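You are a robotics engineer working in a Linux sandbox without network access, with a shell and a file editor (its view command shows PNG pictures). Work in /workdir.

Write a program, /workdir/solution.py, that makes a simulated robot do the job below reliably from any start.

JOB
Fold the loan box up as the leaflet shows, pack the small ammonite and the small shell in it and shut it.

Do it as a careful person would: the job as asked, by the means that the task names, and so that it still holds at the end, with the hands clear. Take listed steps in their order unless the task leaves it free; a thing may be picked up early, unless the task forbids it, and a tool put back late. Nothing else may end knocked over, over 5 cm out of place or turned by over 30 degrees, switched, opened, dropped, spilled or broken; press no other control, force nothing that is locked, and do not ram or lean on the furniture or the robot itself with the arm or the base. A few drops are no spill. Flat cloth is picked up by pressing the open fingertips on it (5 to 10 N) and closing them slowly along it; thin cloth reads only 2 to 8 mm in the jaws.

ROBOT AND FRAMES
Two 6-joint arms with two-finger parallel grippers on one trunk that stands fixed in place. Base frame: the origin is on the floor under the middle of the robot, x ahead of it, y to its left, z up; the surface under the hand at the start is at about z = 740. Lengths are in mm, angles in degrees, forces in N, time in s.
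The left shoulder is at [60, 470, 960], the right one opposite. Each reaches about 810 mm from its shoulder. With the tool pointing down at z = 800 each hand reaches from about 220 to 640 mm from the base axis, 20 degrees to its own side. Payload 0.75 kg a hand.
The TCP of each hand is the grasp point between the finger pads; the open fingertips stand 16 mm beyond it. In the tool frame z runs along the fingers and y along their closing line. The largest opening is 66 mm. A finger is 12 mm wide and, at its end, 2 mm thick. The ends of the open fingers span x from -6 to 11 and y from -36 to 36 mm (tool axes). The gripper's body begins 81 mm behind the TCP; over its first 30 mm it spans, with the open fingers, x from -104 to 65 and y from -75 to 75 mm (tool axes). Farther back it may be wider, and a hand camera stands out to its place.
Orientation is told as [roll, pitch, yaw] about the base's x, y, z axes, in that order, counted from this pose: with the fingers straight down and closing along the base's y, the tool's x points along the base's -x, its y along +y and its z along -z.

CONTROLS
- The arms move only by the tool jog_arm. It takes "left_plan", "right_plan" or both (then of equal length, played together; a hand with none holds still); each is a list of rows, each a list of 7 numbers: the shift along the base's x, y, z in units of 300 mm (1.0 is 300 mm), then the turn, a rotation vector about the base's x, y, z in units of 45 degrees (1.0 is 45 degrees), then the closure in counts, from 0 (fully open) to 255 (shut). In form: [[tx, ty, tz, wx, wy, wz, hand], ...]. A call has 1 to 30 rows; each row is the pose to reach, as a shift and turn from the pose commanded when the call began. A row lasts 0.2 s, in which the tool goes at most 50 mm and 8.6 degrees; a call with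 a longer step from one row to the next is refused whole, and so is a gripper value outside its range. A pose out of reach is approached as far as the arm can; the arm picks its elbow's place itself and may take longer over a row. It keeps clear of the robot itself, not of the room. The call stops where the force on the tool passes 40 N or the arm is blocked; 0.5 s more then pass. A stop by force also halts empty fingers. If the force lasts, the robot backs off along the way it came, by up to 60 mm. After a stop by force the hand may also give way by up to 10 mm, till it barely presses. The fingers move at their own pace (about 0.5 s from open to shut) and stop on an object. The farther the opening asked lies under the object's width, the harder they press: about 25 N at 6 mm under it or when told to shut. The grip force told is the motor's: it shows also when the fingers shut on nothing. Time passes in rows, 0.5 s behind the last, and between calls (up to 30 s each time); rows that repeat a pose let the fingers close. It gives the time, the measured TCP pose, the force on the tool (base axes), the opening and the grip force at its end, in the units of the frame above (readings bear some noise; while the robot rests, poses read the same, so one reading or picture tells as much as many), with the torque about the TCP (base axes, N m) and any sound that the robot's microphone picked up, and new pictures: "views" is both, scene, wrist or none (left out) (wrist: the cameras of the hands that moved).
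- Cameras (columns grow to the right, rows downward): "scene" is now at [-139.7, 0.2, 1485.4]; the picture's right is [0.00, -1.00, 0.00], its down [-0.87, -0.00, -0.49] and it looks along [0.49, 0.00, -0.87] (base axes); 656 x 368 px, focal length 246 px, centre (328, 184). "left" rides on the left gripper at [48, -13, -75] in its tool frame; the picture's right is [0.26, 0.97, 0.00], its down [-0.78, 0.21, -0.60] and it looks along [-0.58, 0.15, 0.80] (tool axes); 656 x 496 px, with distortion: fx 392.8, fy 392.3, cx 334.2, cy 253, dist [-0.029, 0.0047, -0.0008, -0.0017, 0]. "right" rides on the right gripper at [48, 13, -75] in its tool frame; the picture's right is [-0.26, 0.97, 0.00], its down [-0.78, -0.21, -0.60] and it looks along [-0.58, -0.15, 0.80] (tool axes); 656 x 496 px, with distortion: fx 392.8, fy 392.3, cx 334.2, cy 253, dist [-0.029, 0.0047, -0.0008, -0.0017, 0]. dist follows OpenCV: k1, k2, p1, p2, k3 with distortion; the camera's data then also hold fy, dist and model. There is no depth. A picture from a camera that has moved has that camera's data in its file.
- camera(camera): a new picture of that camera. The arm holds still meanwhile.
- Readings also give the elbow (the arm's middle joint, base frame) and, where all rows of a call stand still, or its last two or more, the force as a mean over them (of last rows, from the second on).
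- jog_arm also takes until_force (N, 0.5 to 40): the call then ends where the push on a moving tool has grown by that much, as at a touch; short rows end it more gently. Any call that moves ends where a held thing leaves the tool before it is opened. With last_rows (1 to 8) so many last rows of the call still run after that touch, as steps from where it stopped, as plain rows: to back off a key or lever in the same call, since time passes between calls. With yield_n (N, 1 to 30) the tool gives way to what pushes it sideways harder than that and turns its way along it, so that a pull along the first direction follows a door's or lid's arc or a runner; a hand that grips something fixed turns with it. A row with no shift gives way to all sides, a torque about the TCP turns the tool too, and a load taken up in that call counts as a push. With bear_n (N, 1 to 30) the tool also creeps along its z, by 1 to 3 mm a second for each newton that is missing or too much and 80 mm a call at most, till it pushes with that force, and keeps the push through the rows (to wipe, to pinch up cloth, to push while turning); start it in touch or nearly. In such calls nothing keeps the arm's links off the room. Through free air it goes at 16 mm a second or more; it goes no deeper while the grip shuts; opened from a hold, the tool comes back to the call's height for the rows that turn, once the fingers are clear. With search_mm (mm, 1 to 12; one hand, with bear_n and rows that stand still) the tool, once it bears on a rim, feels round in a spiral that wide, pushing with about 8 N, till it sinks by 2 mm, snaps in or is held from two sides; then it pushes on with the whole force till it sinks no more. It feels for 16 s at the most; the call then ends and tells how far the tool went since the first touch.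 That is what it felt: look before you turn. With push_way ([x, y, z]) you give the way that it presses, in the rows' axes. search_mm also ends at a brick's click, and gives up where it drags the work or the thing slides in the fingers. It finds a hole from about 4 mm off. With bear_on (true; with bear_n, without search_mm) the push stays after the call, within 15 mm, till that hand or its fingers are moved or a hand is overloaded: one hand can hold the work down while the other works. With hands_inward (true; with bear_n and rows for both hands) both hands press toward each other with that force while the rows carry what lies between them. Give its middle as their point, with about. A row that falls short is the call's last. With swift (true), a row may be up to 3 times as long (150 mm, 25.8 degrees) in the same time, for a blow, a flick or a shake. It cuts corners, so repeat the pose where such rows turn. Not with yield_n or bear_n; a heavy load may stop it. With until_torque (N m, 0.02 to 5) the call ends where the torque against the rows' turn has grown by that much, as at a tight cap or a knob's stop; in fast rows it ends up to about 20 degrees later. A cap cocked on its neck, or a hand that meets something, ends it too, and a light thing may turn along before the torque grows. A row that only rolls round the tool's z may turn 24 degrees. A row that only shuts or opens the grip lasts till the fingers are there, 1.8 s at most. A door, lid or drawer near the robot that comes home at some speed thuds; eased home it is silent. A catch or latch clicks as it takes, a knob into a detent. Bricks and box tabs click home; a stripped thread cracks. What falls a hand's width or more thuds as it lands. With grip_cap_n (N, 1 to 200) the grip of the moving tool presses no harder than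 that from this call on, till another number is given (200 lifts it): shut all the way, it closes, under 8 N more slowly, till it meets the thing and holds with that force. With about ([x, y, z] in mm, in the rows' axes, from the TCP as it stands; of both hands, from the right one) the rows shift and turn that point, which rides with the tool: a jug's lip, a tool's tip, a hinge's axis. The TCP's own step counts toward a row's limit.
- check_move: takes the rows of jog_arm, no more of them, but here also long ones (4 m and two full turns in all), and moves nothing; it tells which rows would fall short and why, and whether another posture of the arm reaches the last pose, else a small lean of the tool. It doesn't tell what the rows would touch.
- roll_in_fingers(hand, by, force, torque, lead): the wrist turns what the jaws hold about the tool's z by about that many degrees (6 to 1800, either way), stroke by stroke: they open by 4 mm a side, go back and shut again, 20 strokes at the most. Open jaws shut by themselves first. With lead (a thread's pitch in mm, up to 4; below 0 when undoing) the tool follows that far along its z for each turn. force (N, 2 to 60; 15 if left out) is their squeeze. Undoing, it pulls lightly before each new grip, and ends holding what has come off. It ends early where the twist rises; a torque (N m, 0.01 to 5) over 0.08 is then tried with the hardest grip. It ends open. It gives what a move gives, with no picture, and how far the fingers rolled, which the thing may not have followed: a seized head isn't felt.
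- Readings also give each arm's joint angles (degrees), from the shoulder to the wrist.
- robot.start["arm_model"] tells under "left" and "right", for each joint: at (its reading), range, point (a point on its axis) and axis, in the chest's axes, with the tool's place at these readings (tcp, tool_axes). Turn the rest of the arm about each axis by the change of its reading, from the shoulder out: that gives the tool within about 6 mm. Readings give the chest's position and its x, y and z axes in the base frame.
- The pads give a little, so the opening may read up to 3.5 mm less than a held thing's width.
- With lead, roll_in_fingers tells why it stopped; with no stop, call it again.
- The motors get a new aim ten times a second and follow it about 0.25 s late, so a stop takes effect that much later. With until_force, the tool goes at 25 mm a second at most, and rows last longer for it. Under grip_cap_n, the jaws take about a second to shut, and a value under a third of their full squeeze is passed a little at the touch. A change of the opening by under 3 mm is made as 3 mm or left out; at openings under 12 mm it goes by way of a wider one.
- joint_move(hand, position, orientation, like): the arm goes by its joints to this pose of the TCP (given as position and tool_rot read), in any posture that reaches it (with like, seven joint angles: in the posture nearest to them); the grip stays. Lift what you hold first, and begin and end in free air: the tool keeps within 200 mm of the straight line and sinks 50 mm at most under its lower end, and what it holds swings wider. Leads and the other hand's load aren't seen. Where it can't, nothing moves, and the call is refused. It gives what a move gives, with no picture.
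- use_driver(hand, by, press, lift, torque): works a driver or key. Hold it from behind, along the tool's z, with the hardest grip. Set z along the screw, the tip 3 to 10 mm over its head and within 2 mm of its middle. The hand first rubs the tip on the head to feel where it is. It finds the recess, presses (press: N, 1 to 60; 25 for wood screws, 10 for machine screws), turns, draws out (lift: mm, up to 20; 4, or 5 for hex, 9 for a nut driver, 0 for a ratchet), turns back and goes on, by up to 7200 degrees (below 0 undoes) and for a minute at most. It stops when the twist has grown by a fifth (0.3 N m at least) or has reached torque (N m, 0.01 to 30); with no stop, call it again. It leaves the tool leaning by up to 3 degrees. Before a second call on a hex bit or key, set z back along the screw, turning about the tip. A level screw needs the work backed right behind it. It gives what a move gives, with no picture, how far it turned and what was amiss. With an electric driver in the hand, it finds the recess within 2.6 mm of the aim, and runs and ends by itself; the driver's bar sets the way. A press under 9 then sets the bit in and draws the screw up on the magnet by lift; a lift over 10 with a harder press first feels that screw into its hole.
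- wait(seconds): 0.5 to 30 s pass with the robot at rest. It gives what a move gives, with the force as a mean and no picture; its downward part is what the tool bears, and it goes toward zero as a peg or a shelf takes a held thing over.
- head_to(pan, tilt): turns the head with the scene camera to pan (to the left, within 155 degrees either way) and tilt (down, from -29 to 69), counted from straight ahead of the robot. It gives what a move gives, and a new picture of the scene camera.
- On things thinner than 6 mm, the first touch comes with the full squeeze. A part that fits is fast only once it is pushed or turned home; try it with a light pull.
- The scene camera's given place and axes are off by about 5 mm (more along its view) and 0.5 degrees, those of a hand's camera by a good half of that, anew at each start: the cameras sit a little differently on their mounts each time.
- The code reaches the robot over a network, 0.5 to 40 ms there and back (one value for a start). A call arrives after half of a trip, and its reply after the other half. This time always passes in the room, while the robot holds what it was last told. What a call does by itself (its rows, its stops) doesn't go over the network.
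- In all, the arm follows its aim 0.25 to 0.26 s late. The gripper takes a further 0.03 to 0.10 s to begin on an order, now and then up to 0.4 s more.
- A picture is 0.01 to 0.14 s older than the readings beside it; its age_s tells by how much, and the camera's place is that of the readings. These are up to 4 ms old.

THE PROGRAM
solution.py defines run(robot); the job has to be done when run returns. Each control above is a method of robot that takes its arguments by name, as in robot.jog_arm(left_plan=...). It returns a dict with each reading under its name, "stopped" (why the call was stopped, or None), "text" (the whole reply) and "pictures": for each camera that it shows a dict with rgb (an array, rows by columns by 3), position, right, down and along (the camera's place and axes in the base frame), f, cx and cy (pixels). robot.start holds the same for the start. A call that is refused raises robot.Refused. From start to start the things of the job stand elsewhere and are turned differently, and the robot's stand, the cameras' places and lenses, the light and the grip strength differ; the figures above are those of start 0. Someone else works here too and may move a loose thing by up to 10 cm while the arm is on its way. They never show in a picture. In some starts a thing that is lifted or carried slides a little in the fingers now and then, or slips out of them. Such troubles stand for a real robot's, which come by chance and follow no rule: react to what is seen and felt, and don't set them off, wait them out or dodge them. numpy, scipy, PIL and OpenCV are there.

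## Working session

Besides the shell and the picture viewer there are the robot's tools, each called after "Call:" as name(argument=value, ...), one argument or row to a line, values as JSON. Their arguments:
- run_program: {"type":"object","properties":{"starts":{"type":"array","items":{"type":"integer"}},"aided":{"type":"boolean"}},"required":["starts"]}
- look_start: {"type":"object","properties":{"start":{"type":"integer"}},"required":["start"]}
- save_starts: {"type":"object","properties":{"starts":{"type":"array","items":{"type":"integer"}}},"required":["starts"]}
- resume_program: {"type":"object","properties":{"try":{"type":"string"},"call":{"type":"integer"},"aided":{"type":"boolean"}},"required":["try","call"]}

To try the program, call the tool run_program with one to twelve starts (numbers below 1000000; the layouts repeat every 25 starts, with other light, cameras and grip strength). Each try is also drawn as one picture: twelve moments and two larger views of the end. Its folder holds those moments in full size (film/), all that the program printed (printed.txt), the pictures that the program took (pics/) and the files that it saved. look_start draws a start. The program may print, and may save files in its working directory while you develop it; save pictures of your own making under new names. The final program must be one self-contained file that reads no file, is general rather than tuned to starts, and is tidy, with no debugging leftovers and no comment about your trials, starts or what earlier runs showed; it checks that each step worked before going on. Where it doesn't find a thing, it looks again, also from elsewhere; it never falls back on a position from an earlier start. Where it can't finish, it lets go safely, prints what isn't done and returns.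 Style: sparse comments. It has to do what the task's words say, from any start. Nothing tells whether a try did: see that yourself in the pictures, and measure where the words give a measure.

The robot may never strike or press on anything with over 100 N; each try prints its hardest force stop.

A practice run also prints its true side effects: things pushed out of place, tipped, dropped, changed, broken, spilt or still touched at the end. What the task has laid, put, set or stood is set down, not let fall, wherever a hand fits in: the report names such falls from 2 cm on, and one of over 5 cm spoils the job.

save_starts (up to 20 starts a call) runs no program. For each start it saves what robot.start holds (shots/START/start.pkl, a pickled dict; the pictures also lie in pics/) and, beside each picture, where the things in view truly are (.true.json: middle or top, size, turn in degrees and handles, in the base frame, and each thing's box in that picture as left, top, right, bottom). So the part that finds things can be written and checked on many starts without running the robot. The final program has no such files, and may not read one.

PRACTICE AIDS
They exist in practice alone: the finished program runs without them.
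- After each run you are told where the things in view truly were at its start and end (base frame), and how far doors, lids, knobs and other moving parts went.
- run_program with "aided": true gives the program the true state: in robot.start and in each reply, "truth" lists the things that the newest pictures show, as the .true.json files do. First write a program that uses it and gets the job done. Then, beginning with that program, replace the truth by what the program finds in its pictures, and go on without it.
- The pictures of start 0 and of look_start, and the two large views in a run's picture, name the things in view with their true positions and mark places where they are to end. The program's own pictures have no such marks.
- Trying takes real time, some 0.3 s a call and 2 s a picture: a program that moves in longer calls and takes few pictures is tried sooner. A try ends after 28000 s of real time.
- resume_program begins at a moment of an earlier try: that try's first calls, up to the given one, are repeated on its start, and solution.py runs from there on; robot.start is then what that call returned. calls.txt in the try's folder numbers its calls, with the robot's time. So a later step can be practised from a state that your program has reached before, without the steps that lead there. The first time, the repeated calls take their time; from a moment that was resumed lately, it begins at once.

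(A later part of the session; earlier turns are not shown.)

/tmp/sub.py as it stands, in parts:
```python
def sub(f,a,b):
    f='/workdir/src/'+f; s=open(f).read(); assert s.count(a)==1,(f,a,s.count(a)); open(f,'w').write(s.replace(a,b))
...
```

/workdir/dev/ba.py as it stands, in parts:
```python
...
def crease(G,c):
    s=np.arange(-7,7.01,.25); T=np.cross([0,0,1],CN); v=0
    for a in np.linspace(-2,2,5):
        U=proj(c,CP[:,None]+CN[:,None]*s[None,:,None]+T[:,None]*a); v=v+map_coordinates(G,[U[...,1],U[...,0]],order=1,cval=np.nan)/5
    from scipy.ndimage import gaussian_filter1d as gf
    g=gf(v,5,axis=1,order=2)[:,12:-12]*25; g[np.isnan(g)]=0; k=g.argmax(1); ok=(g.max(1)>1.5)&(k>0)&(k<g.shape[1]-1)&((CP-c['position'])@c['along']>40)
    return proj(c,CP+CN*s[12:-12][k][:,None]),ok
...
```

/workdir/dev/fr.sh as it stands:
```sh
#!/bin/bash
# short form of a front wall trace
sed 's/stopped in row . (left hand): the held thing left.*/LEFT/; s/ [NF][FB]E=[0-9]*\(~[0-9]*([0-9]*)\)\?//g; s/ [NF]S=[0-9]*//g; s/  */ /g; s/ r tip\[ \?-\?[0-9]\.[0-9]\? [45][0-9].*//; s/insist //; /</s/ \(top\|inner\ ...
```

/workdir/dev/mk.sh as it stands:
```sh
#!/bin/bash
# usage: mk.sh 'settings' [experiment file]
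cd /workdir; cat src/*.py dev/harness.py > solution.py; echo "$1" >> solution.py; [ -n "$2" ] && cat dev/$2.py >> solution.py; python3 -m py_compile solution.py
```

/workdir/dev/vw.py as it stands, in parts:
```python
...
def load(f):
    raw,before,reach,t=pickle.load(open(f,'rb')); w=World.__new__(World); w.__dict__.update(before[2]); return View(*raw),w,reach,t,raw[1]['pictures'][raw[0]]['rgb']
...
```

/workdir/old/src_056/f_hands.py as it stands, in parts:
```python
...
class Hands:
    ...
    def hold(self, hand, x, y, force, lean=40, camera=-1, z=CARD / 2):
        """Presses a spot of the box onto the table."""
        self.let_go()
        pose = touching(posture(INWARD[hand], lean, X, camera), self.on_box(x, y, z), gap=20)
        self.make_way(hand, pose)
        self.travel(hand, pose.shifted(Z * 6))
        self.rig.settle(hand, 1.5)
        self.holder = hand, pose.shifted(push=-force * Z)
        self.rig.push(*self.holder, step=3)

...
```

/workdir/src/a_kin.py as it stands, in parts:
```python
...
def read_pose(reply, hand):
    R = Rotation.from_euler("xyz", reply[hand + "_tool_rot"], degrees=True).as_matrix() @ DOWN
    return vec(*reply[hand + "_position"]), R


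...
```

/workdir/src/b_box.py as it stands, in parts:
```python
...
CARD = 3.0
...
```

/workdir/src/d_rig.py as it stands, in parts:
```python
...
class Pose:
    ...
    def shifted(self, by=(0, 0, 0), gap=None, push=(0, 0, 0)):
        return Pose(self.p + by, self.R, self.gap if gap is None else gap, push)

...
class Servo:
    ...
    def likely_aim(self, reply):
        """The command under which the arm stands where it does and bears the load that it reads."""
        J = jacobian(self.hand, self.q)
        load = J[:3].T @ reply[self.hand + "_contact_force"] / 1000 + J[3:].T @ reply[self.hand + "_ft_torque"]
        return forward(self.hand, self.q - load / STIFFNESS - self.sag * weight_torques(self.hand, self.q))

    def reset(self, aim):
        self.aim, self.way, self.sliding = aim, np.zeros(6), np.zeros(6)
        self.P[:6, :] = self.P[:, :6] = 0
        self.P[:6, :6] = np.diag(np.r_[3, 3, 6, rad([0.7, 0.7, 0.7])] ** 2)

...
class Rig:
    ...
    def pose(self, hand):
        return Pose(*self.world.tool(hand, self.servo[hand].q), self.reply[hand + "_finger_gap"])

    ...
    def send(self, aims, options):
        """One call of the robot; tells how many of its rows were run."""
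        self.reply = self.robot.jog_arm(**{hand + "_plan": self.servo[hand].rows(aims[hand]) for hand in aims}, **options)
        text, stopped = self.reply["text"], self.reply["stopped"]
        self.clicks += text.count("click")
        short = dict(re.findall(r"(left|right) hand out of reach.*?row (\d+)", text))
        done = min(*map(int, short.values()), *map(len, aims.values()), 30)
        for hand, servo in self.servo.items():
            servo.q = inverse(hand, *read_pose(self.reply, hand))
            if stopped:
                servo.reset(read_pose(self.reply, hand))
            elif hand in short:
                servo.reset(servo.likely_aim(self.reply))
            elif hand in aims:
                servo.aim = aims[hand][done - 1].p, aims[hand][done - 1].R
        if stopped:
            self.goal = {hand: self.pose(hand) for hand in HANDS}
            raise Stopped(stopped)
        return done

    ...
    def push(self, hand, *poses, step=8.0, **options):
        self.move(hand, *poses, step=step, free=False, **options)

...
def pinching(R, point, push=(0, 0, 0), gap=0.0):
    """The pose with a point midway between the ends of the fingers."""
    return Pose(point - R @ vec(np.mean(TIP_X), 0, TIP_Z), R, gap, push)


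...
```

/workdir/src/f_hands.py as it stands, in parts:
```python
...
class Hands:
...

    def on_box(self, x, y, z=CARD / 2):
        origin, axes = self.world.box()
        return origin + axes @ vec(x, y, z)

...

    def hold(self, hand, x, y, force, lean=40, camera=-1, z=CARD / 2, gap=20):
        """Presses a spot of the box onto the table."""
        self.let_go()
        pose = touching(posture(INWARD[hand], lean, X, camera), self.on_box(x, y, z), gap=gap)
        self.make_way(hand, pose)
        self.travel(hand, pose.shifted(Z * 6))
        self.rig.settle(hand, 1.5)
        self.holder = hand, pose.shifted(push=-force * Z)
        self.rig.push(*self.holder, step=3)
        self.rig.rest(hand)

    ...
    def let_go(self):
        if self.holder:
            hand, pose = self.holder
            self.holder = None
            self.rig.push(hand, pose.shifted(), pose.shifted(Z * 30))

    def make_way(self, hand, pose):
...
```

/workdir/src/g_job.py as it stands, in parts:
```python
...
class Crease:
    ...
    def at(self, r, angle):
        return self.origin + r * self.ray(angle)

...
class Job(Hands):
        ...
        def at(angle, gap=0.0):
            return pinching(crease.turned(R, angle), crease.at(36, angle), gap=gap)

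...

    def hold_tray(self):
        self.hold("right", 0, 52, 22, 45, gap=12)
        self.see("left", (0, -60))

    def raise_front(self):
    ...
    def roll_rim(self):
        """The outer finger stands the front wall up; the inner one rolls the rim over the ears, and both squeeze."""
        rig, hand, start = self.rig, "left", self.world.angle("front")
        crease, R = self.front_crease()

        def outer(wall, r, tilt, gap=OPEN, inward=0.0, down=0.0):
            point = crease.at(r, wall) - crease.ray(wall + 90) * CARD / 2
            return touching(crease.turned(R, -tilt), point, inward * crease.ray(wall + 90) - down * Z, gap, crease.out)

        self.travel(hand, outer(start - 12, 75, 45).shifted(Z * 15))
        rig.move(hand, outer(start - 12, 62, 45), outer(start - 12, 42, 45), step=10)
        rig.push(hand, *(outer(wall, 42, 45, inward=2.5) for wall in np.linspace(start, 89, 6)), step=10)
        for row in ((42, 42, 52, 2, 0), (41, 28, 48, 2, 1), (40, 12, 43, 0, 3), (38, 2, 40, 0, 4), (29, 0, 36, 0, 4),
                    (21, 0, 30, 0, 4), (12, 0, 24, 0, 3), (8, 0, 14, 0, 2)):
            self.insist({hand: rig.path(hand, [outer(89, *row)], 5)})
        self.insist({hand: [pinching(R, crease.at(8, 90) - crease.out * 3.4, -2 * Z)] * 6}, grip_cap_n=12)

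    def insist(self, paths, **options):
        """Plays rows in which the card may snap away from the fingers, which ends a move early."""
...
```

```bash
cd /workdir && dev/fr.sh 058_start17 | tail -40; cat dev/e62.py
```

```text
 sync start l [-1.5 -3.4 -4.1] 0.9
 sync start r [-1.6 -2.3 -2.7] 1.6
 264 bend_rim front=42 inner=9 
 265 bend_rim front=5 top=95 inner=14 
 266 bend_rim top=97 
 267 bend_rim front=33 top=63 inner=9 
 268 bend_rim front=25 top=55 
 269 bend_rim inner=11 
 see271 l 30 ok 242 261 0 box[2. 8.6] 0.5 front=24~0(25) top=53~4(55) inner=14~4(11)
 274 roll_rim front=87 top=52 
 275 front=89 l tip[-46.4 -52. 59.3] F[ 2.5 -4.2 1.6] g51.6
 276 top=56 inner=18 l tip[-46.9 -49.6 52.8] F[ 0.9 -2.3 2.4] g48.8
 277 front=87 top=73 inner=24 l tip[-47. -52.1 44.6] F[ 2.1 -2.8 4. ] g42.8
 278 top=88 inner=26 l tip[-46.9 -53.4 38.1] F[ 1.7 -3.4 3.6] g40.0
 279 top=97 inner=30 l tip[-46.8 -54.5 29.8] F[ 2.4 -3. 4.3] g37.2
 280 front=89 inner=43 l tip[-47.2 -56. 23.1] F[-0.6 0.6 6.3] g30.4
 281 <89.0 97.5 59.1 tab 26.6,2.4 G2.2> l tip[-48. -59.3 15.8] F[-0.1 -0.2 6. ] g24.0
 282 <88.7 89.5 72.7 tab 22.1,1.7 G28.7> l tip[-48. -61. 14.8] F[-2.9 4. 2.9] g19.2
 283 <88.7 88.0 75.0 tab 21.4,1.6 G13.1> l tip[-48. -61.3 14.8] F[-2.6 4.9 3.7] g19.2
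 sync rolled l [-0.4 3.9 -6.5] 1.3
 sync rolled r [-0. -3.7 -2.4] 1.6
== rolled call 283 t=622
wiggle only
 284 <88.7 87.5 75.8 tab 21.1,1.6 G16.2> l tip[-47.9 -61.4 14.7] F[-2.3 4.2 1.6] g19.2
 285 <88.7 79.7 87.6 tab 17.6,1.5 G13.6> l tip[-47.9 -62.4 14.9] F[-4.9 4.8 2.8] g16.4
 286 <89.0 74.8 95.7 tab 14.8,1.4 G15.6> l tip[-48.1 -63.5 15. ] F[-3. 3.7 2.2] g14.4
 287 <89.0 74.8 95.9 tab 14.6,1.4 G15.0> l tip[-47.5 -63.3 15. ] F[ 2.8 -2.6 7. ] g14.0
 288 <89.0 74.5 96.3 tab 14.5,1.4 G15.5> l tip[-47.6 -63.6 14.6] F[ 0.9 -1.1 6.3] g14.4
def experiment(J):
    rig=J.rig; w=J.world
    for name in HINGES:
        if name in ("front", "top", "inner") or name.endswith(("side", "front ear")): w.assume_fold(name, 89, 1)
    J.see("right"); J.park("right"); J.see("left")
    crease=Crease(w,'front',45); R=posture(X,0,crease.out)
    pose=pinching(R, crease.at(14, 90) - crease.out * 3.4, gap=26)
    J.travel("left",pose.shifted(Z*45)); rig.settle("left",1.5); rig.move("left",pose,step=10)
    top = touching(posture(X, 20, Y) @ rot(-Z * np.pi / 2), J.on_box(62, -63.5, WALL + CARD))
    J.travel("right", top.shifted(Z * 50 - Y * 160))
    rig.move("right", top.shifted(Z * 30 - Y * 90), top.shifted(Z * 10))
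    rig.settle("right", 2)
    for _ in range(2):
        for gap,force in ((14,3),(14,7),(0,7),(0,7),(0,13),(0,20),(12,20)):
            J.insist({"left": [rig.goal["left"].shifted(gap=gap)] * 4, "right": [top.shifted(push=-force * Z)]}, grip_cap_n=16)
```

```bash
cd /workdir && grep -c "held thing" runs/05[0127]_*/log.txt | tr '\n' ' '; grep -h "stopped" runs/05[0127]_*/log.txt | grep -v "held thing" | cut -c1-170; echo; grep -h -B2 -A4 "held thing" runs/052_start1[01]/log.txt | sed 's/ [NF][FB]E=[0-9]*//g' | cut -c1-210 | head -40
```

```text
runs/050_start0/log.txt:0 runs/050_start1/log.txt:0 runs/050_start5/log.txt:0 runs/051_start0/log.txt:0 runs/051_start2/log.txt:0 runs/051_start4/log.txt:0 runs/051_start5/log.txt:0 runs/051_start6/log.txt:0 runs/051_start7/log.txt:0 runs/052_start10/log.txt:0 runs/052_start11/log.txt:3 runs/052_start12/log.txt:0 runs/052_start13/log.txt:0 runs/052_start14/log.txt:9 runs/052_start2/log.txt:0 runs/052_start8/log.txt:1 runs/052_start9/log.txt:0 runs/057_start14/log.txt:1 runs/057_start15/log.txt:2 runs/057_start16/log.txt:4 runs/057_start17/log.txt:2 runs/057_start18/log.txt:3 runs/057_start19/log.txt:2 runs/057_start3/log.txt:0 runs/057_start9/log.txt:0    [278] stopped in row 2 (right hand): the force on the tool passed its limit at 40 N (the readings are from after the stop); the commanded pose is now the me
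   [125] stopped in row 5 (left hand): the force on the tool passed its limit at 45 N (the readings are from after the stop); the commanded pose is now the mea
   [417] stopped in row 11 (left hand): the force on the tool passed its limit at 41 N (the readings are from after the stop); the commanded pose is now the me
   [458] stopped in row 4 (left hand): the force on the tool passed its limit at 44 N (the readings are from after the stop); the commanded pose is now the mea
   [370] stopped in row 2 (right hand): the force on the tool passed its limit at 48 N (the readings are from after the stop); the commanded pose is now the me

  257 insist top=56 inner=47 NS=85 FS=85  l tip[-48.3 -51.1  44.6] e[-3.2  0.1  5.9] F[ 3.3 -3.   7.7] g40.5 r tip[ 1.8 38.3  4.3] e[-0.3  0.9 -0.6] F[ 1.5  0.6 23.5] g19.9
  258 insist inner=69  l tip[-48.6 -53.5  33.8] e[-3.6 -0.4  4.9] F[ 2.  -4.   7.5] g36.1 r tip[ 1.8 38.3  4.3] e[-0.3  0.9 -0.6] F[ 1.8  2.4 25.2] g19.8
   [259] stopped in row 2 (left hand): the held thing left the tool; the commanded pose is now the measured one
  259 insist front=88 top=60 inner=88 FS=87  l tip[-48.5 -58.8  21.1] e[-3.4 -2.8  0.2] F[ 1.2 -0.4  1.1] g29.2 r tip[ 1.7 38.2  5. ] e[-0.4  0.8 -0. ] F[0.7 2.1 3.4] g19.6
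  260 insist top=65 inner=82 NS=87  l tip[-48.9 -57.5  23.2] e[-3.8 -1.6  2.3] F[ 1.5 -3.1 -1.9] g29.2 r tip[ 2.1 39.2  4.8] e[ 0.2  1.7 -0.2] F[-2.6 -5.1 13.6] g19.3
   [261] stopped in row 2 (left hand): the held thing left the tool; the commanded pose is now the measured one
  261 insist top=67 inner=89  l tip[-49.6 -59.7  20.6] e[-4.5 -0.9  8.7] F[ 1.1 -2.4  0.6] g23.2 r tip[ 2.  39.6  5.1] e[0.  2.1 0.1] F[1.3 2.8 4.2] g19.3
  262 insist top=69 inner=86  l tip[-50.2 -59.   20. ] e[-5.1 -0.2  8.1] F[-0.7 -1.3  3.6] g23.7 r tip[ 1.9 39.4  4.7] e[-0.1  2.  -0.3] F[ 0.1  2.6 19. ] g19.3
   [263] stopped in row 2 (left hand): the held thing left the tool; the commanded pose is now the measured one
  263 insist top=72 inner=101  l tip[-50.7 -64.1  18.5] e[-5.4 -0.5 10.6] F[ 0.9 -1.8  2. ] g13.0 r tip[ 1.7 39.4  5. ] e[-0.3  1.9  0.1] F[0.5 1.5 5. ] g19.1
  264 insist  l tip[-50.9 -63.8  18.3] e[-5.6 -0.2 10.4] F[-2.1 -1.9  4.6] g13.0 r tip[ 1.8 39.2  4.6] e[-0.2  1.7 -0.3] F[ 1.2  1.  18.6] g19.1
  265 insist inner=103  l tip[-50.9 -64.3  18.5] e[-5.6  1.2 10.6] F[-1.4  1.6 -1.9] g12.3 r tip[ 1.8 39.2  4.6] e[-0.2  1.7 -0.3] F[ 1.6  1.8 18.8] g19.1
  266 let_go front=90 inner=109 box=(362,-4,177)  r tip[-0.7 34.3 39.7] e[-2.7 -3.   4.6] F[-2.4 -1.1 -1.9] g19.9
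```

```bash
cd /workdir && cat > /tmp/ed.py <<'EOF'
exec(open('/workdir/dev/sub.py').read())
sub('src/g_job.py','''    def hold_tray(self):
        self.hold("right", 0, 52, 22, 45, gap=12)
''','''    def hold_tray(self):
        """The fingers also wedge the back ears apart, so that the front ones stand where the rim folds over them."""
        self.hold("right", 0, 40, 22, 45)
''')
sub('src/g_job.py','''        self.insist({hand: [pinching(R, crease.at(8, 90) - crease.out * 3.4, -2 * Z)] * 6}, grip_cap_n=12)
''','''        squeezing = [pinching(R, crease.at(8, 90) - crease.out * 3.4, -2 * Z)] * 6
        self.insist({hand: squeezing}, grip_cap_n=12)
        if rig.pose(hand).gap > 15:
            rocking = [outer(89, 8, tilt, 9, down=2) for tilt in np.repeat((0, 4, 8, 4, 0), 4)]
            self.insist({hand: rocking + squeezing}, grip_cap_n=16)
''')
sub('src/f_hands.py','''            self.rig.push(hand, pose.shifted(), pose.shifted(Z * 30))
''','''            self.rig.push(hand, pose.shifted(), *[pose.shifted(Z * 2, 12)] * 2, pose.shifted(Z * 30, 12))
''')
sub('src/d_rig.py','''            if stopped:
                servo.reset(read_pose(self.reply, hand))
            elif hand in short:
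                servo.reset(servo.likely_aim(self.reply))
''','''            if stopped or hand in short:
                servo.reset(servo.likely_aim(self.reply))
''')
EOF
python3 /tmp/ed.py; cat dev/sub.py; dev/mk.sh 'TRACE={"pry","sweep","insist","pick","set_down","stow","tuck_flap","swing_lid","seat_tabs","turn_ear","bend_rim","nudge"}; KEEP=False; TAIL=1; FINE=True' && timeout 500 python3 dev/fake.py 3 9 2>&1 | tail -30
```

```text
def sub(f,a,b):
    f='/workdir/src/'+f; s=open(f).read(); assert s.count(a)==1,(f,a,s.count(a)); open(f,'w').write(s.replace(a,b))
def between(f,a,b,new):
    f='/workdir/src/'+f; s=open(f).read(); assert s.count(a)==1,(a,s.count(a)); i=s.index(a); j=s.index(b,i); open(f,'w').write(s[:i]+new+s[j:])
3   !335 ['pack', 'stow', 'move'] right apart 238 platform 45 card 33 q2+7.0 q3+0.6
== s10 call 401 t=1004
    box [345.  55. 742.] [array([309.,  61., 753.]), array([381.,  62., 754.])]
9 == s10 call 410 t=985
    box [345. 115. 742.] [array([382., 123., 754.]), array([310., 123., 753.])]Traceback (most recent call last):
  File "/tmp/ed.py", line 2, in <module>
    sub('src/g_job.py','''    def hold_tray(self):
    ~~~^^^^^^^^^^^^^^^^^^^^^^^^^^^^^^^^^^^^^^^^^^^
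            self.hold("right", 0, 52, 22, 45, gap=12)
            ^^^^^^^^^^^^^^^^^^^^^^^^^^^^^^^^^^^^^^^^^
    ...<2 lines>...
            self.hold("right", 0, 40, 22, 45)
            ^^^^^^^^^^^^^^^^^^^^^^^^^^^^^^^^^
    ''')
    ^^^^
  File "<string>", line 2, in sub
FileNotFoundError: [Errno 2] No such file or directory: '/workdir/src/src/g_job.py'
```

```bash
cd /workdir && sed -i "s#'src/#'#" /tmp/ed.py && cat >> /tmp/ed.py <<'EOF'
sub('f_hands.py',', z=CARD / 2, gap=20):',', z=CARD / 2):')
sub('f_hands.py','self.on_box(x, y, z), gap=gap)','self.on_box(x, y, z), gap=20)')
EOF
python3 /tmp/ed.py; dev/mk.sh 'TRACE={"pry","sweep","insist","pick","set_down","stow","tuck_flap","swing_lid","seat_tabs","turn_ear","bend_rim","nudge"}; KEEP=False; TAIL=1; FINE=True'; cat dev/fake.py; python3 - <<'EOF'
import json,glob
for s in range(25):
    f=glob.glob(f'/workdir/shots/{s}/pics/*scene.true.json')
    if not f: print(s,'none'); continue
    d=json.load(open(f[0])); d=d if isinstance(d,list) else d.get('things',d)
    o={t['name']:t for t in d}
    print(s,*[(n,[int(v) for v in o[n]['centre'][:2]]) for n in ('small ammonite','small shell','loan box') if n in o], int(o['loan box']['yaw']))
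EOF
```

```text
# dry run of solution.py against an ideal robot with make-believe sight, to catch slips of the pen and poses out of reach
import sys,pickle,os,numpy as np,json,glob
os.makedirs('/tmp/dry',exist_ok=True); os.chdir('/tmp/dry')
from scipy.spatial.transform import Rotation
G={}; exec(compile(open('/workdir/solution.py').read(),'solution.py','exec'),G)
TRUE=np.load('/workdir/dev/truepose.npy')
class Refused(Exception): pass
class Fake:
    Refused=Refused
    def __init__(s,start): s.start=start; s.r=dict(start); s.r['stopped']=None; s.r['text']=''
    def jog_arm(s,**kw):
        s.r=dict(s.r); s.r['text']='click' if 'lock_front' in [x.name for x in G['traceback'].extract_stack()] and s.quiet else ''; s.r.pop('pictures',None)
        for h in ('left','right'):
            if h+'_plan' in kw:
                rows=np.array(kw[h+'_plan']); assert len(rows)<=30; s.r['time']+=len(rows)*.2+.5
                p,R=G['read_pose'](s.r,h); p=p+rows[-1,:3]*300; R=G['rot'](np.radians(rows[-1,3:6]*45))@R
                s.r[h+'_position']=list(p); s.r[h+'_tool_rot']=list(Rotation.from_matrix(R@G['DOWN']).as_euler('xyz',degrees=True)); s.r[h+'_finger_gap']=max(2.2,66*(1-rows[-1,6]/255))
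                if rows[-1,6]>250:
                    for i,f in enumerate(s.fossils):
                        if np.linalg.norm(f-p)<25 and h not in s.held: s.held[h]=(i,f-p)
                    if h in s.held: s.fossils[s.held[h][0]]=p+s.held[h][1]; s.r[h+'_finger_gap']=45
                else: s.held.pop(h,None)
        return s.r
    def __getattr__(s,n): return lambda **kw: {**s.r,'pictures':s.start['pictures']}
S=G['Servo']; rows0=S.rows
def commands(self,joints,poses,at):
    self.sliding=np.zeros(6); return [G['Pose'](*G['forward'](self.hand,q),p.gap) for q,p in zip(joints,poses)]
def rows(self,aims):
    self.aim=G['read_pose'](F.r,self.hand); return rows0(self,aims)
S.commands=commands; S.rows=rows; S.learn=lambda s: None
def update(w,view,reach=0):
    for n in G['HINGES']: w.assume_fold(n,90 if n in ('back','lid') and round(w.angle(n))==80 else w.angle(n),1)
    return True
G['World'].update=update; G['find_fossils']=lambda w,v: [f.copy() for f in F.fossils if min(np.abs(f-w.box()[0])[:2]<70)==0]
G['find_packed']=lambda w,v: [f.copy() for f in F.fossils if min(np.abs(f-w.box()[0])[:2]<70)==1]
G['Job'].scene_views=lambda s: (s.let_go(),s.park(*G['HANDS']),iter([G['View']('scene',F.start,F.start)]))[-1]
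G['Spy'].see=lambda s,r: None
for n in sys.argv[1:] or ['1']:
    st=pickle.load(open(f'/workdir/shots/{n}/start.pkl','rb')); F=Fake(st); F.quiet=True; F.held={}
    th={t['name']:t for f in glob.glob(f'/workdir/shots/{n}/pics/*.true.json') for t in json.load(open(f))['things']}
    F.fossils=[np.array(t['centre'],float) for k,t in th.items() if k.startswith('small')]
    G['BRIEF'].clear(); G['TAIL']=1000; G['print']=lambda s: print(n,'\n'.join([l for l in s.split('\n')[:-1] if not l.startswith('==') and 'click' not in l]+s.split('\n')[-1:])[:1500]); G['run'](F); print('    box',G['JOB'].world.box()[0].round(),[f.round() for f in F.fossils])
0 ('small ammonite', [370, 270]) ('small shell', [322, 154]) ('loan box', [353, -214]) 37
1 ('small ammonite', [420, 243]) ('small shell', [359, 117]) ('loan box', [360, -92]) -170
2 ('small ammonite', [480, 168]) ('small shell', [332, 170]) ('loan box', [461, -87]) 144
3 ('small ammonite', [650, -152]) ('small shell', [574, 100]) ('loan box', [355, -44]) 139
4 ('small ammonite', [320, 226]) ('small shell', [393, 120]) ('loan box', [440, -141]) 144
5 ('small ammonite', [410, 97]) ('small shell', [279, -17]) ('loan box', [426, -197]) 149
6 ('small ammonite', [440, 81]) ('small shell', [581, 101]) ('loan box', [380, -123]) 174
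7 ('small ammonite', [427, 163]) ('small shell', [495, 255]) ('loan box', [385, -104]) 143
8 ('small ammonite', [269, 115]) ('small shell', [348, 226]) ('loan box', [367, -132]) 171
9 ('small ammonite', [455, 72]) ('small shell', [522, -41]) ('loan box', [348, -144]) -156
10 ('small ammonite', [330, 113]) ('small shell', [389, 36]) ('loan box', [310, -188]) 174
11 ('small ammonite', [329, 214]) ('small shell', [422, 246]) ('loan box', [257, -97]) 171
12 ('small ammonite', [362, 81]) ('small shell', [377, 148]) ('loan box', [341, -188]) 162
13 ('small ammonite', [437, 128]) ('small shell', [558, 146]) ('loan box', [381, -114]) 170
14 ('small ammonite', [335, 208]) ('small shell', [407, 313]) ('loan box', [275, -99]) 161
15 ('small ammonite', [306, 183]) ('small shell', [500, 206]) ('loan box', [369, -97]) -143
16 ('small ammonite', [463, 155]) ('small shell', [336, 112]) ('loan box', [240, -86]) -176
17 ('small ammonite', [446, 137]) ('small shell', [458, 223]) ('loan box', [324, -149]) -164
18 ('small ammonite', [357, 101]) ('small shell', [273, 88]) ('loan box', [443, -95]) -173
19 ('small ammonite', [450, 83]) ('small shell', [532, 149]) ('loan box', [388, -184]) -164
20 ('small ammonite', [393, 13]) ('small shell', [286, 118]) ('loan box', [301, -240]) 152
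21 ('small ammonite', [502, 131]) ('small shell', [287, 142]) ('loan box', [312, -139]) -170
22 ('small ammonite', [516, 196]) ('small shell', [423, 180]) ('loan box', [401, -141]) -165
23 ('small ammonite', [390, 88]) ('small shell', [515, 119]) ('loan box', [358, -119]) -156
24 ('small ammonite', [508, 311]) ('small shell', [267, 336]) ('loan box', [358, 67]) -165
```

Call:
run_program(
  starts=[3,39,40,41,42,43,44,20,21,22,23,24],
  aided=true,
)

```text
start 3: the program ran to its end; ended at 590 s after 263 calls; force stops 0; side effects: loan box is still touched; picture: runs/059_start3/film.png
truly, at the start (base frame, mm): loan box middle [355.0, -44.0, 741.0], turned 139.0 degrees; small ammonite middle [650.0, -152.0, 751.0], turned -87.0 degrees; loan box inside top [354.0, -45.0, 743.0], turned 139.0 degrees; small shell middle [574.0, 100.0, 751.0], turned 157.0 degrees; loan box right front ear middle [338.0, 97.0, 741.0], turned to -0.0 degrees (shut 90.0, open 0.0); loan box inner wall middle [453.0, 68.0, 741.0], turned to 0.0 degrees (shut 90.0, open 0.0); loan box wall top middle [435.0, 48.0, 741.0], turned to -0.0 degrees (shut 90.0, open 0.0); loan box front wall middle [417.0, 27.0, 741.0], turned to -0.0 degrees (shut 90.0, open 0.0); loan box left back ear middle [374.0, -184.0, 741.0], turned to 0.0 degrees (shut 90.0, open 0.0); loan box left lid wing middle [306.0, -246.0, 741.0], turned to 0.0 degrees (shut 90.0, open 0.0); box leaflet middle [632.0, -460.0, 873.0], turned -136.0 degrees; loan box right side middle [275.0, 26.0, 741.0], turned to -0.0 degrees (shut 90.0, open 0.0); loan box left side middle [436.0, -114.0, 741.0], turned to -0.0 degrees (shut 90.0, open 0.0); loan box left front ear middle [498.0, -42.0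, 741.0], turned to -0.0 degrees (shut 90.0, open 0.0); loan box back wall middle [294.0, -115.0, 741.0], turned to -0.0 degrees (shut 90.0, open 0.0); loan box lid middle [236.0, -182.0, 741.0], turned to 0.0 degrees (shut 90.0, open 0.0)
truly, at the end (base frame, mm): loan box middle [403.0, 8.0, 741.0], turned 177.0 degrees; small ammonite middle [650.0, -152.0, 751.0], turned -87.0 degrees; loan box inside top [403.0, 7.0, 743.0], turned 177.0 degrees; small shell middle [563.0, 233.0, 751.0], turned 155.0 degrees; loan box left side middle [489.0, 4.0, 766.0], turned to 79.4 degrees (shut 90.0, open 0.0); loan box left front ear middle [494.0, 99.0, 766.0], turned to -0.8 degrees (shut 90.0, open 0.0); loan box front wall middle [407.0, 102.0, 742.0], turned to 0.1 degrees (shut 90.0, open 0.0); loan box wall top middle [409.0, 130.0, 742.0], turned to 0.1 degrees (shut 90.0, open 0.0); loan box left back ear middle [485.0, -89.0, 765.0], turned to -0.8 degrees (shut 90.0, open 0.0); loan box back wall middle [398.0, -85.0, 742.0], turned to 0.0 degrees (shut 90.0, open 0.0); loan box inner wall middle [410.0, 157.0, 742.0], turned to -0.0 degrees (shut 90.0, open 0.0); loan box right side middle [297.0, 14.0, 742.0], turned to 0.0 degrees (shut 90.0, open 0.0); loan box right front ear middle [302.0, 108.0, 742.0], turned to 0.0 degrees (shut 90.0, open 0.0); loan box right back ear middle [293.0, -80.0, 742.0], turned to 0.1 degrees (shut 90.0, open 0.0); loan box lid middle [394.0, -174.0, 742.0], turned to -0.0 degrees (shut 90.0, open 0.0); loan box left lid wing middle [489.0, -181.0, 742.0], turned to 0.1 degrees (shut 90.0, open 0.0)
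truly, parts that move: loan box right front ear turns from 90 (shut) to 0 (open) degrees: -0 at the start, -0 to -0 on the way, 0 at the end; loan box inner wall turns from 90 (shut) to 0 (open) degrees: 0 at the start, 0 to 0 on the way, -0 at the end; loan box wall top turns from 90 (shut) to 0 (open) degrees: -0 at the start, -0 to 0.1 on the way, 0.1 at the end; loan box front wall turns from 90 (shut) to 0 (open) degrees: -0 at the start, -0 to 0.2 on the way, 0.1 at the end; loan box left back ear turns from 90 (shut) to 0 (open) degrees: 0 at the start, -5.2 to 0 on the way, -0.8 at the end; loan box left lid wing turns from 90 (shut) to 0 (open) degrees: 0 at the start, 0 to 0.1 on the way, 0.1 at the end; loan box right side turns from 90 (shut) to 0 (open) degrees: -0 at the start, -0 to -0 on the way, 0 at the end; loan box left side turns from 90 (shut) to 0 (open) degrees: -0 at the start, -0 to 137.1 on the way, 79.4 at the end
== end call 263 t=590

start 39: the program ran to its end; ended at 809 s after 341 calls; force stops 0; side effects: none; picture: runs/059_start39/film.png
truly, at the start (base frame, mm): loan box middle [275.0, -99.0, 741.0], turned 161.0 degrees; small ammonite middle [335.0, 208.0, 751.0], turned -67.0 degrees; loan box inside top [275.0, -100.0, 743.0], turned 161.0 degrees; small shell middle [407.0, 313.0, 751.0], turned -27.0 degrees; loan box left front ear middle [407.0, -44.0, 741.0], turned to -0.0 degrees (shut 90.0, open 0.0); loan box front wall middle [306.0, -10.0, 741.0], turned to -0.0 degrees (shut 90.0, open 0.0); loan box left side middle [375.0, -134.0, 741.0], turned to -0.0 degrees (shut 90.0, open 0.0); loan box wall top middle [316.0, 16.0, 741.0], turned to -0.0 degrees (shut 90.0, open 0.0);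 loan box inner wall middle [325.0, 42.0, 741.0], turned to 0.0 degrees (shut 90.0, open 0.0); loan box left back ear middle [344.0, -222.0, 741.0], turned to 0.0 degrees (shut 90.0, open 0.0); loan box back wall middle [244.0, -187.0, 741.0], turned to -0.0 degrees (shut 90.0, open 0.0); loan box right front ear middle [207.0, 26.0, 741.0], turned to -0.0 degrees (shut 90.0, open 0.0); loan box lid middle [215.0, -271.0, 741.0], turned to -0.0 degrees (shut 90.0, open 0.0); loan box left lid wing middle [304.0, -305.0, 741.0], turned to 0.0 degrees (shut 90.0, open 0.0); box leaflet middle [693.0, -71.0, 873.0], turned -78.0 degrees; loan box lid flap middle [187.0, -350.0, 741.0], turned to 0.0 degrees (shut 90.0, open 0.0)
truly, at the end (base frame, mm): loan box middle [388.0, 109.0, 742.0], turned -175.0 degrees; small ammonite middle [319.0, 270.0, 751.0], turned -67.0 degrees; loan box inside top [388.0, 107.0, 743.0], turned -175.0 degrees; small shell middle [407.0, 313.0, 751.0], turned -27.0 degrees; loan box left back ear middle [448.0, 46.0, 766.0], turned to 86.0 degrees (shut 90.0, open 0.0); loan box right back ear middle [339.0, 37.0, 766.0], turned to 86.8 degrees (shut 90.0, open 0.0); loan box left side middle [469.0, 116.0, 766.0], turned to 89.0 degrees (shut 90.0, open 0.0); loan box back wall middle [396.0, 15.0, 742.0], turned to -0.0 degrees (shut 90.0, open 0.0); loan box inner wall middle [382.0, 171.0, 767.0], turned to 93.7 degrees (shut 90.0, open 0.0); loan box wall top middle [382.0, 174.0, 791.0], turned to 85.4 degrees (shut 90.0, open 0.0); loan box right side middle [306.0, 101.0, 766.0], turned to 89.0 degrees (shut 90.0, open 0.0); loan box front wall middle [381.0, 178.0, 766.0], turned to 89.4 degrees (shut 90.0, open 0.0); loan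 box left front ear middle [434.0, 179.0, 767.0], turned to 89.6 degrees (shut 90.0, open 0.0); loan box right front ear middle [329.0, 170.0, 767.0], turned to 89.6 degrees (shut 90.0, open 0.0); loan box lid middle [404.0, -73.0, 741.0], turned to 0.0 degrees (shut 90.0, open 0.0); loan box left lid wing middle [499.0, -68.0, 742.0], turned to 1.4 degrees (shut 90.0, open 0.0)
truly, parts that move: loan box left front ear turns from 90 (shut) to 0 (open) degrees: -0 at the start, -11.1 to 147.4 on the way, 89.6 at the end; loan box front wall turns from 90 (shut) to 0 (open) degrees: -0 at the start, -2.2 to 91.1 on the way, 89.4 at the end; loan box left side turns from 90 (shut) to 0 (open) degrees: -0 at the start, -0 to 139.9 on the way, 89 at the end; loan box wall top turns from 90 (shut) to 0 (open) degrees: -0 at the start, -0.1 to 85.9 on the way, 85.4 at the end; loan box inner wall turns from 90 (shut) to 0 (open) degrees: 0 at the start, 0 to 115.2 on the way, 93.7 at the end; loan box left back ear turns from 90 (shut) to 0 (open) degrees: 0 at the start, -11.1 to 147.8 on the way, 86 at the end; loan box back wall turns from 90 (shut) to 0 (open) degrees: -0 at the start, -1.4 to 0.3 on the way, -0 at the end; loan box right front ear turns from 90 (shut) to 0 (open) degrees: -0 at the start, -14.8 to 149.5 on the way, 89.6 at the end
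== end call 341 t=809

start 40: the program ran to its end; ended at 1160 s after 507 calls; force stops 0; side effects: none; picture: runs/059_start40/film.png
truly, at the start (base frame, mm): loan box middle [369.0, -97.0, 741.0], turned -144.0 degrees; small ammonite middle [306.0, 183.0, 751.0], turned -149.0 degrees; loan box inside top [370.0, -98.0, 743.0], turned -144.0 degrees; small shell middle [500.0, 206.0, 751.0], turned 143.0 degrees; loan box left front ear middle [398.0, 43.0, 741.0], turned to -0.0 degrees (shut 90.0, open 0.0); loan box right front ear middle [227.0, -83.0, 741.0], turned to -0.0 degrees (shut 90.0, open 0.0); loan box front wall middle [313.0, -21.0, 741.0], turned to -0.0 degrees (shut 90.0, open 0.0); loan box right side middle [283.0, -160.0, 741.0], turned to -0.0 degrees (shut 90.0, open 0.0); loan box wall top middle [296.0, 1.0, 741.0], turned to -0.0 degrees (shut 90.0, open 0.0); loan box inner wall middle [280.0, 23.0, 741.0], turned to 0.0 degrees (shut 90.0, open 0.0); loan box right back ear middle [339.0, -235.0, 741.0], turned to 0.0 degrees (shut 90.0, open 0.0); loan box back wall middle [425.0, -172.0, 741.0], turned to -0.0 degrees (shut 90.0, open 0.0); loan box left side middle [454.0, -34.0, 741.0], turned to -0.0 degrees (shut 90.0, open 0.0); loan box left back ear middle [509.0, -109.0, 741.0], turned to 0.0 degrees (shut 90.0, open 0.0); loan box right lid wing middle [402.0, -302.0, 741.0], turned to 0.0 degrees (shut 90.0, open 0.0); loan box lid middle [477.0, -243.0, 741.0], turned to -0.0 degrees (shut 90.0, open 0.0)
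truly, at the end (base frame, mm): loan box middle [346.0, 108.0, 741.0], turned -179.0 degrees; loan box wall top middle [345.0, 174.0, 791.0], turned to 86.8 degrees (shut 90.0, open 0.0); loan box front wall middle [345.0, 177.0, 766.0], turned to 89.4 degrees (shut 90.0, open 0.0); loan box right front ear middle [292.0, 173.0, 766.0], turned to 89.6 degrees (shut 90.0, open 0.0); loan box inner wall middle [345.0, 170.0, 767.0], turned to 92.4 degrees (shut 90.0, open 0.0); loan box lid flap middle [345.0, 165.0, 770.0], turned to 86.9 degrees (shut 90.0, open 0.0); girdle plate middle [470.0, 678.0, 801.0], turned 0.0 degrees; loan box lid middle [346.0, 100.0, 790.0], turned to 92.7 degrees (shut 90.0, open 0.0); loan box right side middle [264.0, 106.0, 766.0], turned to 89.3 degrees (shut 90.0, open 0.0); loan box right lid wing middle [269.0, 102.0, 772.0], turned to 91.2 degrees (shut 90.0, open 0.0); girdle plate middle [470.0, 723.0, 801.0], turned 0.0 degrees; skull middle [315.0, 752.0, 752.0], turned -90.0 degrees; girdle holder middle [470.0, 700.0, 750.0], turned -90.0 degrees; loan box left side middle [428.0, 109.0, 766.0], turned to 89.3 degrees (shut 90.0, open 0.0); loan box back wall middle [347.0, 37.0, 766.0], turned to 87.4 degrees (shut 90.0, open 0.0)
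truly, parts that move: loan box left front ear turns from 90 (shut) to 0 (open) degrees: -0 at the start, -5.8 to 148.4 on the way, 89.6 at the end; loan box right front ear turns from 90 (shut) to 0 (open) degrees: -0 at the start, -11.9 to 149.6 on the way, 89.6 at the end; loan box front wall turns from 90 (shut) to 0 (open) degrees: -0 at the start, -2.4 to 91.3 on the way, 89.4 at the end; loan box right side turns from 90 (shut) to 0 (open) degrees: -0 at the start, -0 to 140.2 on the way, 89.3 at the end; loan box wall top turns from 90 (shut) to 0 (open) degrees: -0 at the start, -0.1 to 97.9 on the way, 86.8 at the end; loan box inner wall turns from 90 (shut) to 0 (open) degrees: 0 at the start, 0 to 109.6 on the way, 92.4 at the end; loan box right back ear turns from 90 (shut) to 0 (open) degrees: 0 at the start, -11.9 to 149.2 on the way, 89.4 at the end; loan box back wall turns from 90 (shut) to 0 (open) degrees: -0 at the start, -1.8 to 90.5 on the way, 87.4 at the end
== s10 call 505 t=1152

start 41: the program ran to its end; ended at 1082 s after 475 calls; force stops 0; side effects: none; picture: runs/059_start41/film.png
truly, at the start (base frame, mm): loan box middle [240.0, -86.0, 741.0], turned -176.0 degrees; small ammonite middle [463.0, 155.0, 751.0], turned 53.0 degrees; loan box inside top [240.0, -87.0, 743.0], turned -176.0 degrees; small shell middle [336.0, 112.0, 751.0], turned -106.0 degrees; loan box left back ear middle [352.0, -171.0, 741.0], turned to 0.0 degrees (shut 90.0, open 0.0); loan box left lid wing middle [348.0, -264.0, 741.0], turned to 0.0 degrees (shut 90.0, open 0.0); loan box left side middle [346.0, -78.0, 741.0], turned to -0.0 degrees (shut 90.0, open 0.0); loan box back wall middle [246.0, -179.0, 741.0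], turned to -0.0 degrees (shut 90.0, open 0.0); loan box lid middle [252.0, -267.0, 741.0], turned to -0.0 degrees (shut 90.0, open 0.0); loan box left front ear middle [339.0, 17.0, 741.0], turned to -0.0 degrees (shut 90.0, open 0.0); loan box lid flap middle [258.0, -351.0, 741.0], turned to 0.0 degrees (shut 90.0, open 0.0); box leaflet middle [669.0, -169.0, 873.0], turned -93.0 degrees; loan box inner wall middle [229.0, 63.0, 741.0], turned to 0.0 degrees (shut 90.0, open 0.0); loan box front wall middle [233.0, 8.0, 741.0], turned to -0.0 degrees (shut 90.0, open 0.0); loan box wall top middle [231.0, 36.0, 741.0], turned to -0.0 degrees (shut 90.0, open 0.0)
truly, at the end (base frame, mm): loan box middle [347.0, 107.0, 741.0], turned -180.0 degrees; loan box wall top middle [346.0, 173.0, 791.0], turned to 82.4 degrees (shut 90.0, open 0.0); girdle plate middle [370.0, 678.0, 801.0], turned 0.0 degrees; loan box right front ear middle [294.0, 172.0, 766.0], turned to 89.6 degrees (shut 90.0, open 0.0); loan box front wall middle [346.0, 176.0, 766.0], turned to 89.5 degrees (shut 90.0, open 0.0); loan box inner wall middle [346.0, 169.0, 767.0], turned to 96.6 degrees (shut 90.0, open 0.0); loan box lid flap middle [346.0, 165.0, 771.0], turned to 87.1 degrees (shut 90.0, open 0.0); girdle plate middle [370.0, 723.0, 801.0], turned 0.0 degrees; girdle holder middle [370.0, 700.0, 750.0], turned -90.0 degrees; loan box lid middle [347.0, 100.0, 791.0], turned to 92.5 degrees (shut 90.0, open 0.0); loan box right lid wing middle [271.0, 102.0, 772.0], turned to 93.1 degrees (shut 90.0, open 0.0); loan box right side middle [265.0, 106.0, 766.0], turned to 89.2 degrees (shut 90.0, open 0.0); loan box left lid wing middle [422.0, 103.0, 772.0], turned to 95.5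 degrees (shut 90.0, open 0.0); loan box left side middle [428.0, 107.0, 766.0], turned to 89.2 degrees (shut 90.0, open 0.0); skull middle [215.0, 752.0, 752.0], turned -90.0 degrees; loan box right back ear middle [293.0, 41.0, 766.0], turned to 89.5 degrees (shut 90.0, open 0.0)
truly, parts that move: loan box left back ear turns from 90 (shut) to 0 (open) degrees: 0 at the start, -6 to 147.1 on the way, 89.5 at the end; loan box left lid wing turns from 90 (shut) to 0 (open) degrees: 0 at the start, 0 to 164.3 on the way, 95.5 at the end; loan box left side turns from 90 (shut) to 0 (open) degrees: -0 at the start, -0 to 137.4 on the way, 89.2 at the end; loan box back wall turns from 90 (shut) to 0 (open) degrees: -0 at the start, -1.5 to 90.5 on the way, 87.4 at the end; loan box lid turns from 90 (shut) to 0 (open) degrees: -0 at the start, -0.4 to 92.5 on the way, 92.5 at the end; loan box left front ear turns from 90 (shut) to 0 (open) degrees: -0 at the start, -6 to 148.2 on the way, 89.6 at the end; loan box lid flap turns from 90 (shut) to 0 (open) degrees: 0 at the start, 0 to 99.1 on the way, 87.1 at the end; loan box inner wall turns from 90 (shut) to 0 (open) degrees: 0 at the start, 0 to 116.6 on the way, 96.6 at the end
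== s10 call 473 t=1074

start 42: the program ran to its end; ended at 1119 s after 481 calls; force stops 0; side effects: none; picture: runs/059_start42/film.png
truly, at the start (base frame, mm): loan box middle [324.0, -149.0, 741.0], turned -164.0 degrees; small ammonite middle [446.0, 137.0, 751.0], turned 57.0 degrees; loan box inside top [325.0, -151.0, 743.0], turned -164.0 degrees; small shell middle [458.0, 223.0, 751.0], turned -159.0 degrees; loan box back wall middle [350.0, -239.0, 741.0], turned to -0.0 degrees (shut 90.0, open 0.0); loan box inner wall middle [283.0, -6.0, 741.0], turned to 0.0 degrees (shut 90.0, open 0.0); loan box left back ear middle [451.0, -210.0, 741.0], turned to 0.0 degrees (shut 90.0, open 0.0); loan box left side middle [426.0, -120.0, 741.0], turned to -0.0 degrees (shut 90.0, open 0.0); loan box lid middle [374.0, -325.0, 741.0], turned to 0.0 degrees (shut 90.0, open 0.0); loan box wall top middle [291.0, -32.0, 741.0], turned to -0.0 degrees (shut 90.0, open 0.0); loan box right back ear middle [247.0, -268.0, 741.0], turned to 0.0 degrees (shut 90.0, open 0.0); loan box left front ear middle [400.0, -29.0, 741.0], turned to -0.0 degrees (shut 90.0, open 0.0); loan box right side middle [222.0, -178.0, 741.0], turned to -0.0 degrees (shut 90.0, open 0.0); loan box left lid wing middle [466.0, -301.0, 741.0], turned to 0.0 degrees (shut 90.0, open 0.0); loan box front wall middle [299.0, -59.0, 741.0], turned to -0.0 degrees (shut 90.0, open 0.0); loan box right lid wing middle [283.0, -353.0, 741.0], turned to 0.0 degrees (shut 90.0, open 0.0)
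truly, at the end (base frame, mm): loan box middle [347.0, 106.0, 741.0], turned 180.0 degrees; loan box wall top middle [348.0, 172.0, 791.0], turned to 88.0 degrees (shut 90.0, open 0.0); girdle plate middle [370.0, 678.0, 801.0], turned 0.0 degrees; loan box right front ear middle [295.0, 173.0, 766.0], turned to 89.6 degrees (shut 90.0, open 0.0); loan box front wall middle [348.0, 176.0, 766.0], turned to 89.4 degrees (shut 90.0, open 0.0); loan box inner wall middle [348.0, 169.0, 767.0], turned to 91.1 degrees (shut 90.0, open 0.0); loan box lid flap middle [348.0, 164.0, 770.0], turned to 87.0 degrees (shut 90.0, open 0.0); girdle plate middle [370.0, 723.0, 801.0], turned 0.0 degrees; girdle holder middle [370.0, 700.0, 750.0], turned -90.0 degrees; loan box lid middle [347.0, 99.0, 790.0], turned to 92.7 degrees (shut 90.0, open 0.0); loan box right side middle [265.0, 107.0, 766.0], turned to 89.2 degrees (shut 90.0, open 0.0); loan box right lid wing middle [271.0, 103.0, 772.0], turned to 91.8 degrees (shut 90.0, open 0.0); loan box left side middle [429.0, 106.0, 766.0], turned to 89.2 degrees (shut 90.0, open 0.0); skull middle [215.0, 752.0, 752.0], turned -90.0 degrees; loan box right back ear middle [292.0, 41.0, 766.0], turned to 89.4 degrees (shut 90.0, open 0.0); loan box back wall middle [347.0, 36.0, 766.0], turned to 87.4 degrees (shut 90.0, open 0.0)
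truly, parts that move: loan box back wall turns from 90 (shut) to 0 (open) degrees: -0 at the start, -1.3 to 90.5 on the way, 87.4 at the end; loan box inner wall turns from 90 (shut) to 0 (open) degrees: 0 at the start, 0 to 110.5 on the way, 91.1 at the end; loan box left back ear turns from 90 (shut) to 0 (open) degrees: 0 at the start, -3.6 to 147.7 on the way, 89.4 at the end; loan box left side turns from 90 (shut) to 0 (open) degrees: -0 at the start, -0 to 136.3 on the way, 89.2 at the end; loan box lid turns from 90 (shut) to 0 (open) degrees: 0 at the start, 0 to 92.7 on the way, 92.7 at the end; loan box wall top turns from 90 (shut) to 0 (open) degrees: -0 at the start, -0.1 to 89.6 on the way, 88 at the end; loan box right back ear turns from 90 (shut) to 0 (open) degrees: 0 at the start, -18.1 to 149.4 on the way, 89.4 at the end; loan box left front ear turns from 90 (shut) to 0 (open) degrees: -0 at the start, -3.6 to 148 on the way, 89.6 at the end
== s10 call 479 t=1110

start 43: the program ran to its end; ended at 1269 s after 590 calls; force stops 0; side effects: none; picture: runs/059_start43/film.png
truly, at the start (base frame, mm): loan box middle [443.0, -95.0, 741.0], turned -173.0 degrees; small ammonite middle [357.0, 101.0, 751.0], turned 70.0 degrees; loan box inside top [444.0, -96.0, 743.0], turned -173.0 degrees; small shell middle [273.0, 88.0, 751.0], turned -39.0 degrees; loan box right back ear middle [350.0, -201.0, 741.0], turned to 0.0 degrees (shut 90.0, open 0.0); loan box inner wall middle [425.0, 53.0, 741.0], turned to 0.0 degrees (shut 90.0, open 0.0); loan box right lid wing middle [372.0, -291.0, 741.0], turned to 0.0 degrees (shut 90.0, open 0.0); loan box back wall middle [455.0, -188.0, 741.0], turned to -0.0 degrees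 (shut 90.0, open 0.0); loan box wall top middle [428.0, 26.0, 741.0], turned to -0.0 degrees (shut 90.0, open 0.0); loan box right side middle [338.0, -108.0, 741.0], turned to -0.0 degrees (shut 90.0, open 0.0); loan box lid middle [466.0, -276.0, 741.0], turned to -0.0 degrees (shut 90.0, open 0.0); loan box front wall middle [432.0, -2.0, 741.0], turned to -0.0 degrees (shut 90.0, open 0.0); loan box right front ear middle [326.0, -14.0, 741.0], turned to -0.0 degrees (shut 90.0, open 0.0); loan box lid flap middle [477.0, -359.0, 741.0], turned to 0.0 degrees (shut 90.0, open 0.0); loan box left front ear middle [537.0, 13.0, 741.0], turned to -0.0 degrees (shut 90.0, open 0.0); loan box left back ear middle [560.0, -174.0, 741.0], turned to 0.0 degrees (shut 90.0, open 0.0)
truly, at the end (base frame, mm): loan box middle [350.0, 111.0, 741.0], turned 180.0 degrees; girdle plate middle [420.0, 628.0, 801.0], turned 0.0 degrees; loan box wall top middle [350.0, 177.0, 791.0], turned to 80.8 degrees (shut 90.0, open 0.0); girdle plate middle [420.0, 673.0, 801.0], turned 0.0 degrees; loan box front wall middle [351.0, 180.0, 766.0], turned to 89.5 degrees (shut 90.0, open 0.0); loan box inner wall middle [350.0, 173.0, 767.0], turned to 98.3 degrees (shut 90.0, open 0.0); loan box lid flap middle [350.0, 169.0, 771.0], turned to 87.2 degrees (shut 90.0, open 0.0); girdle holder middle [420.0, 650.0, 750.0], turned -90.0 degrees; loan box left front ear middle [403.0, 177.0, 766.0], turned to 89.6 degrees (shut 90.0, open 0.0); skull middle [265.0, 702.0, 752.0], turned -90.0 degrees; loan box lid middle [350.0, 104.0, 791.0], turned to 92.4 degrees (shut 90.0, open 0.0); loan box right lid wing middle [273.0, 107.0, 772.0], turned to 90.2 degrees (shut 90.0, open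 0.0); loan box right side middle [268.0, 112.0, 766.0], turned to 89.2 degrees (shut 90.0, open 0.0); loan box left lid wing middle [426.0, 106.0, 772.0], turned to 93.7 degrees (shut 90.0, open 0.0); loan box left side middle [432.0, 111.0, 766.0], turned to 89.2 degrees (shut 90.0, open 0.0); loan box back wall middle [350.0, 41.0, 766.0], turned to 87.4 degrees (shut 90.0, open 0.0)
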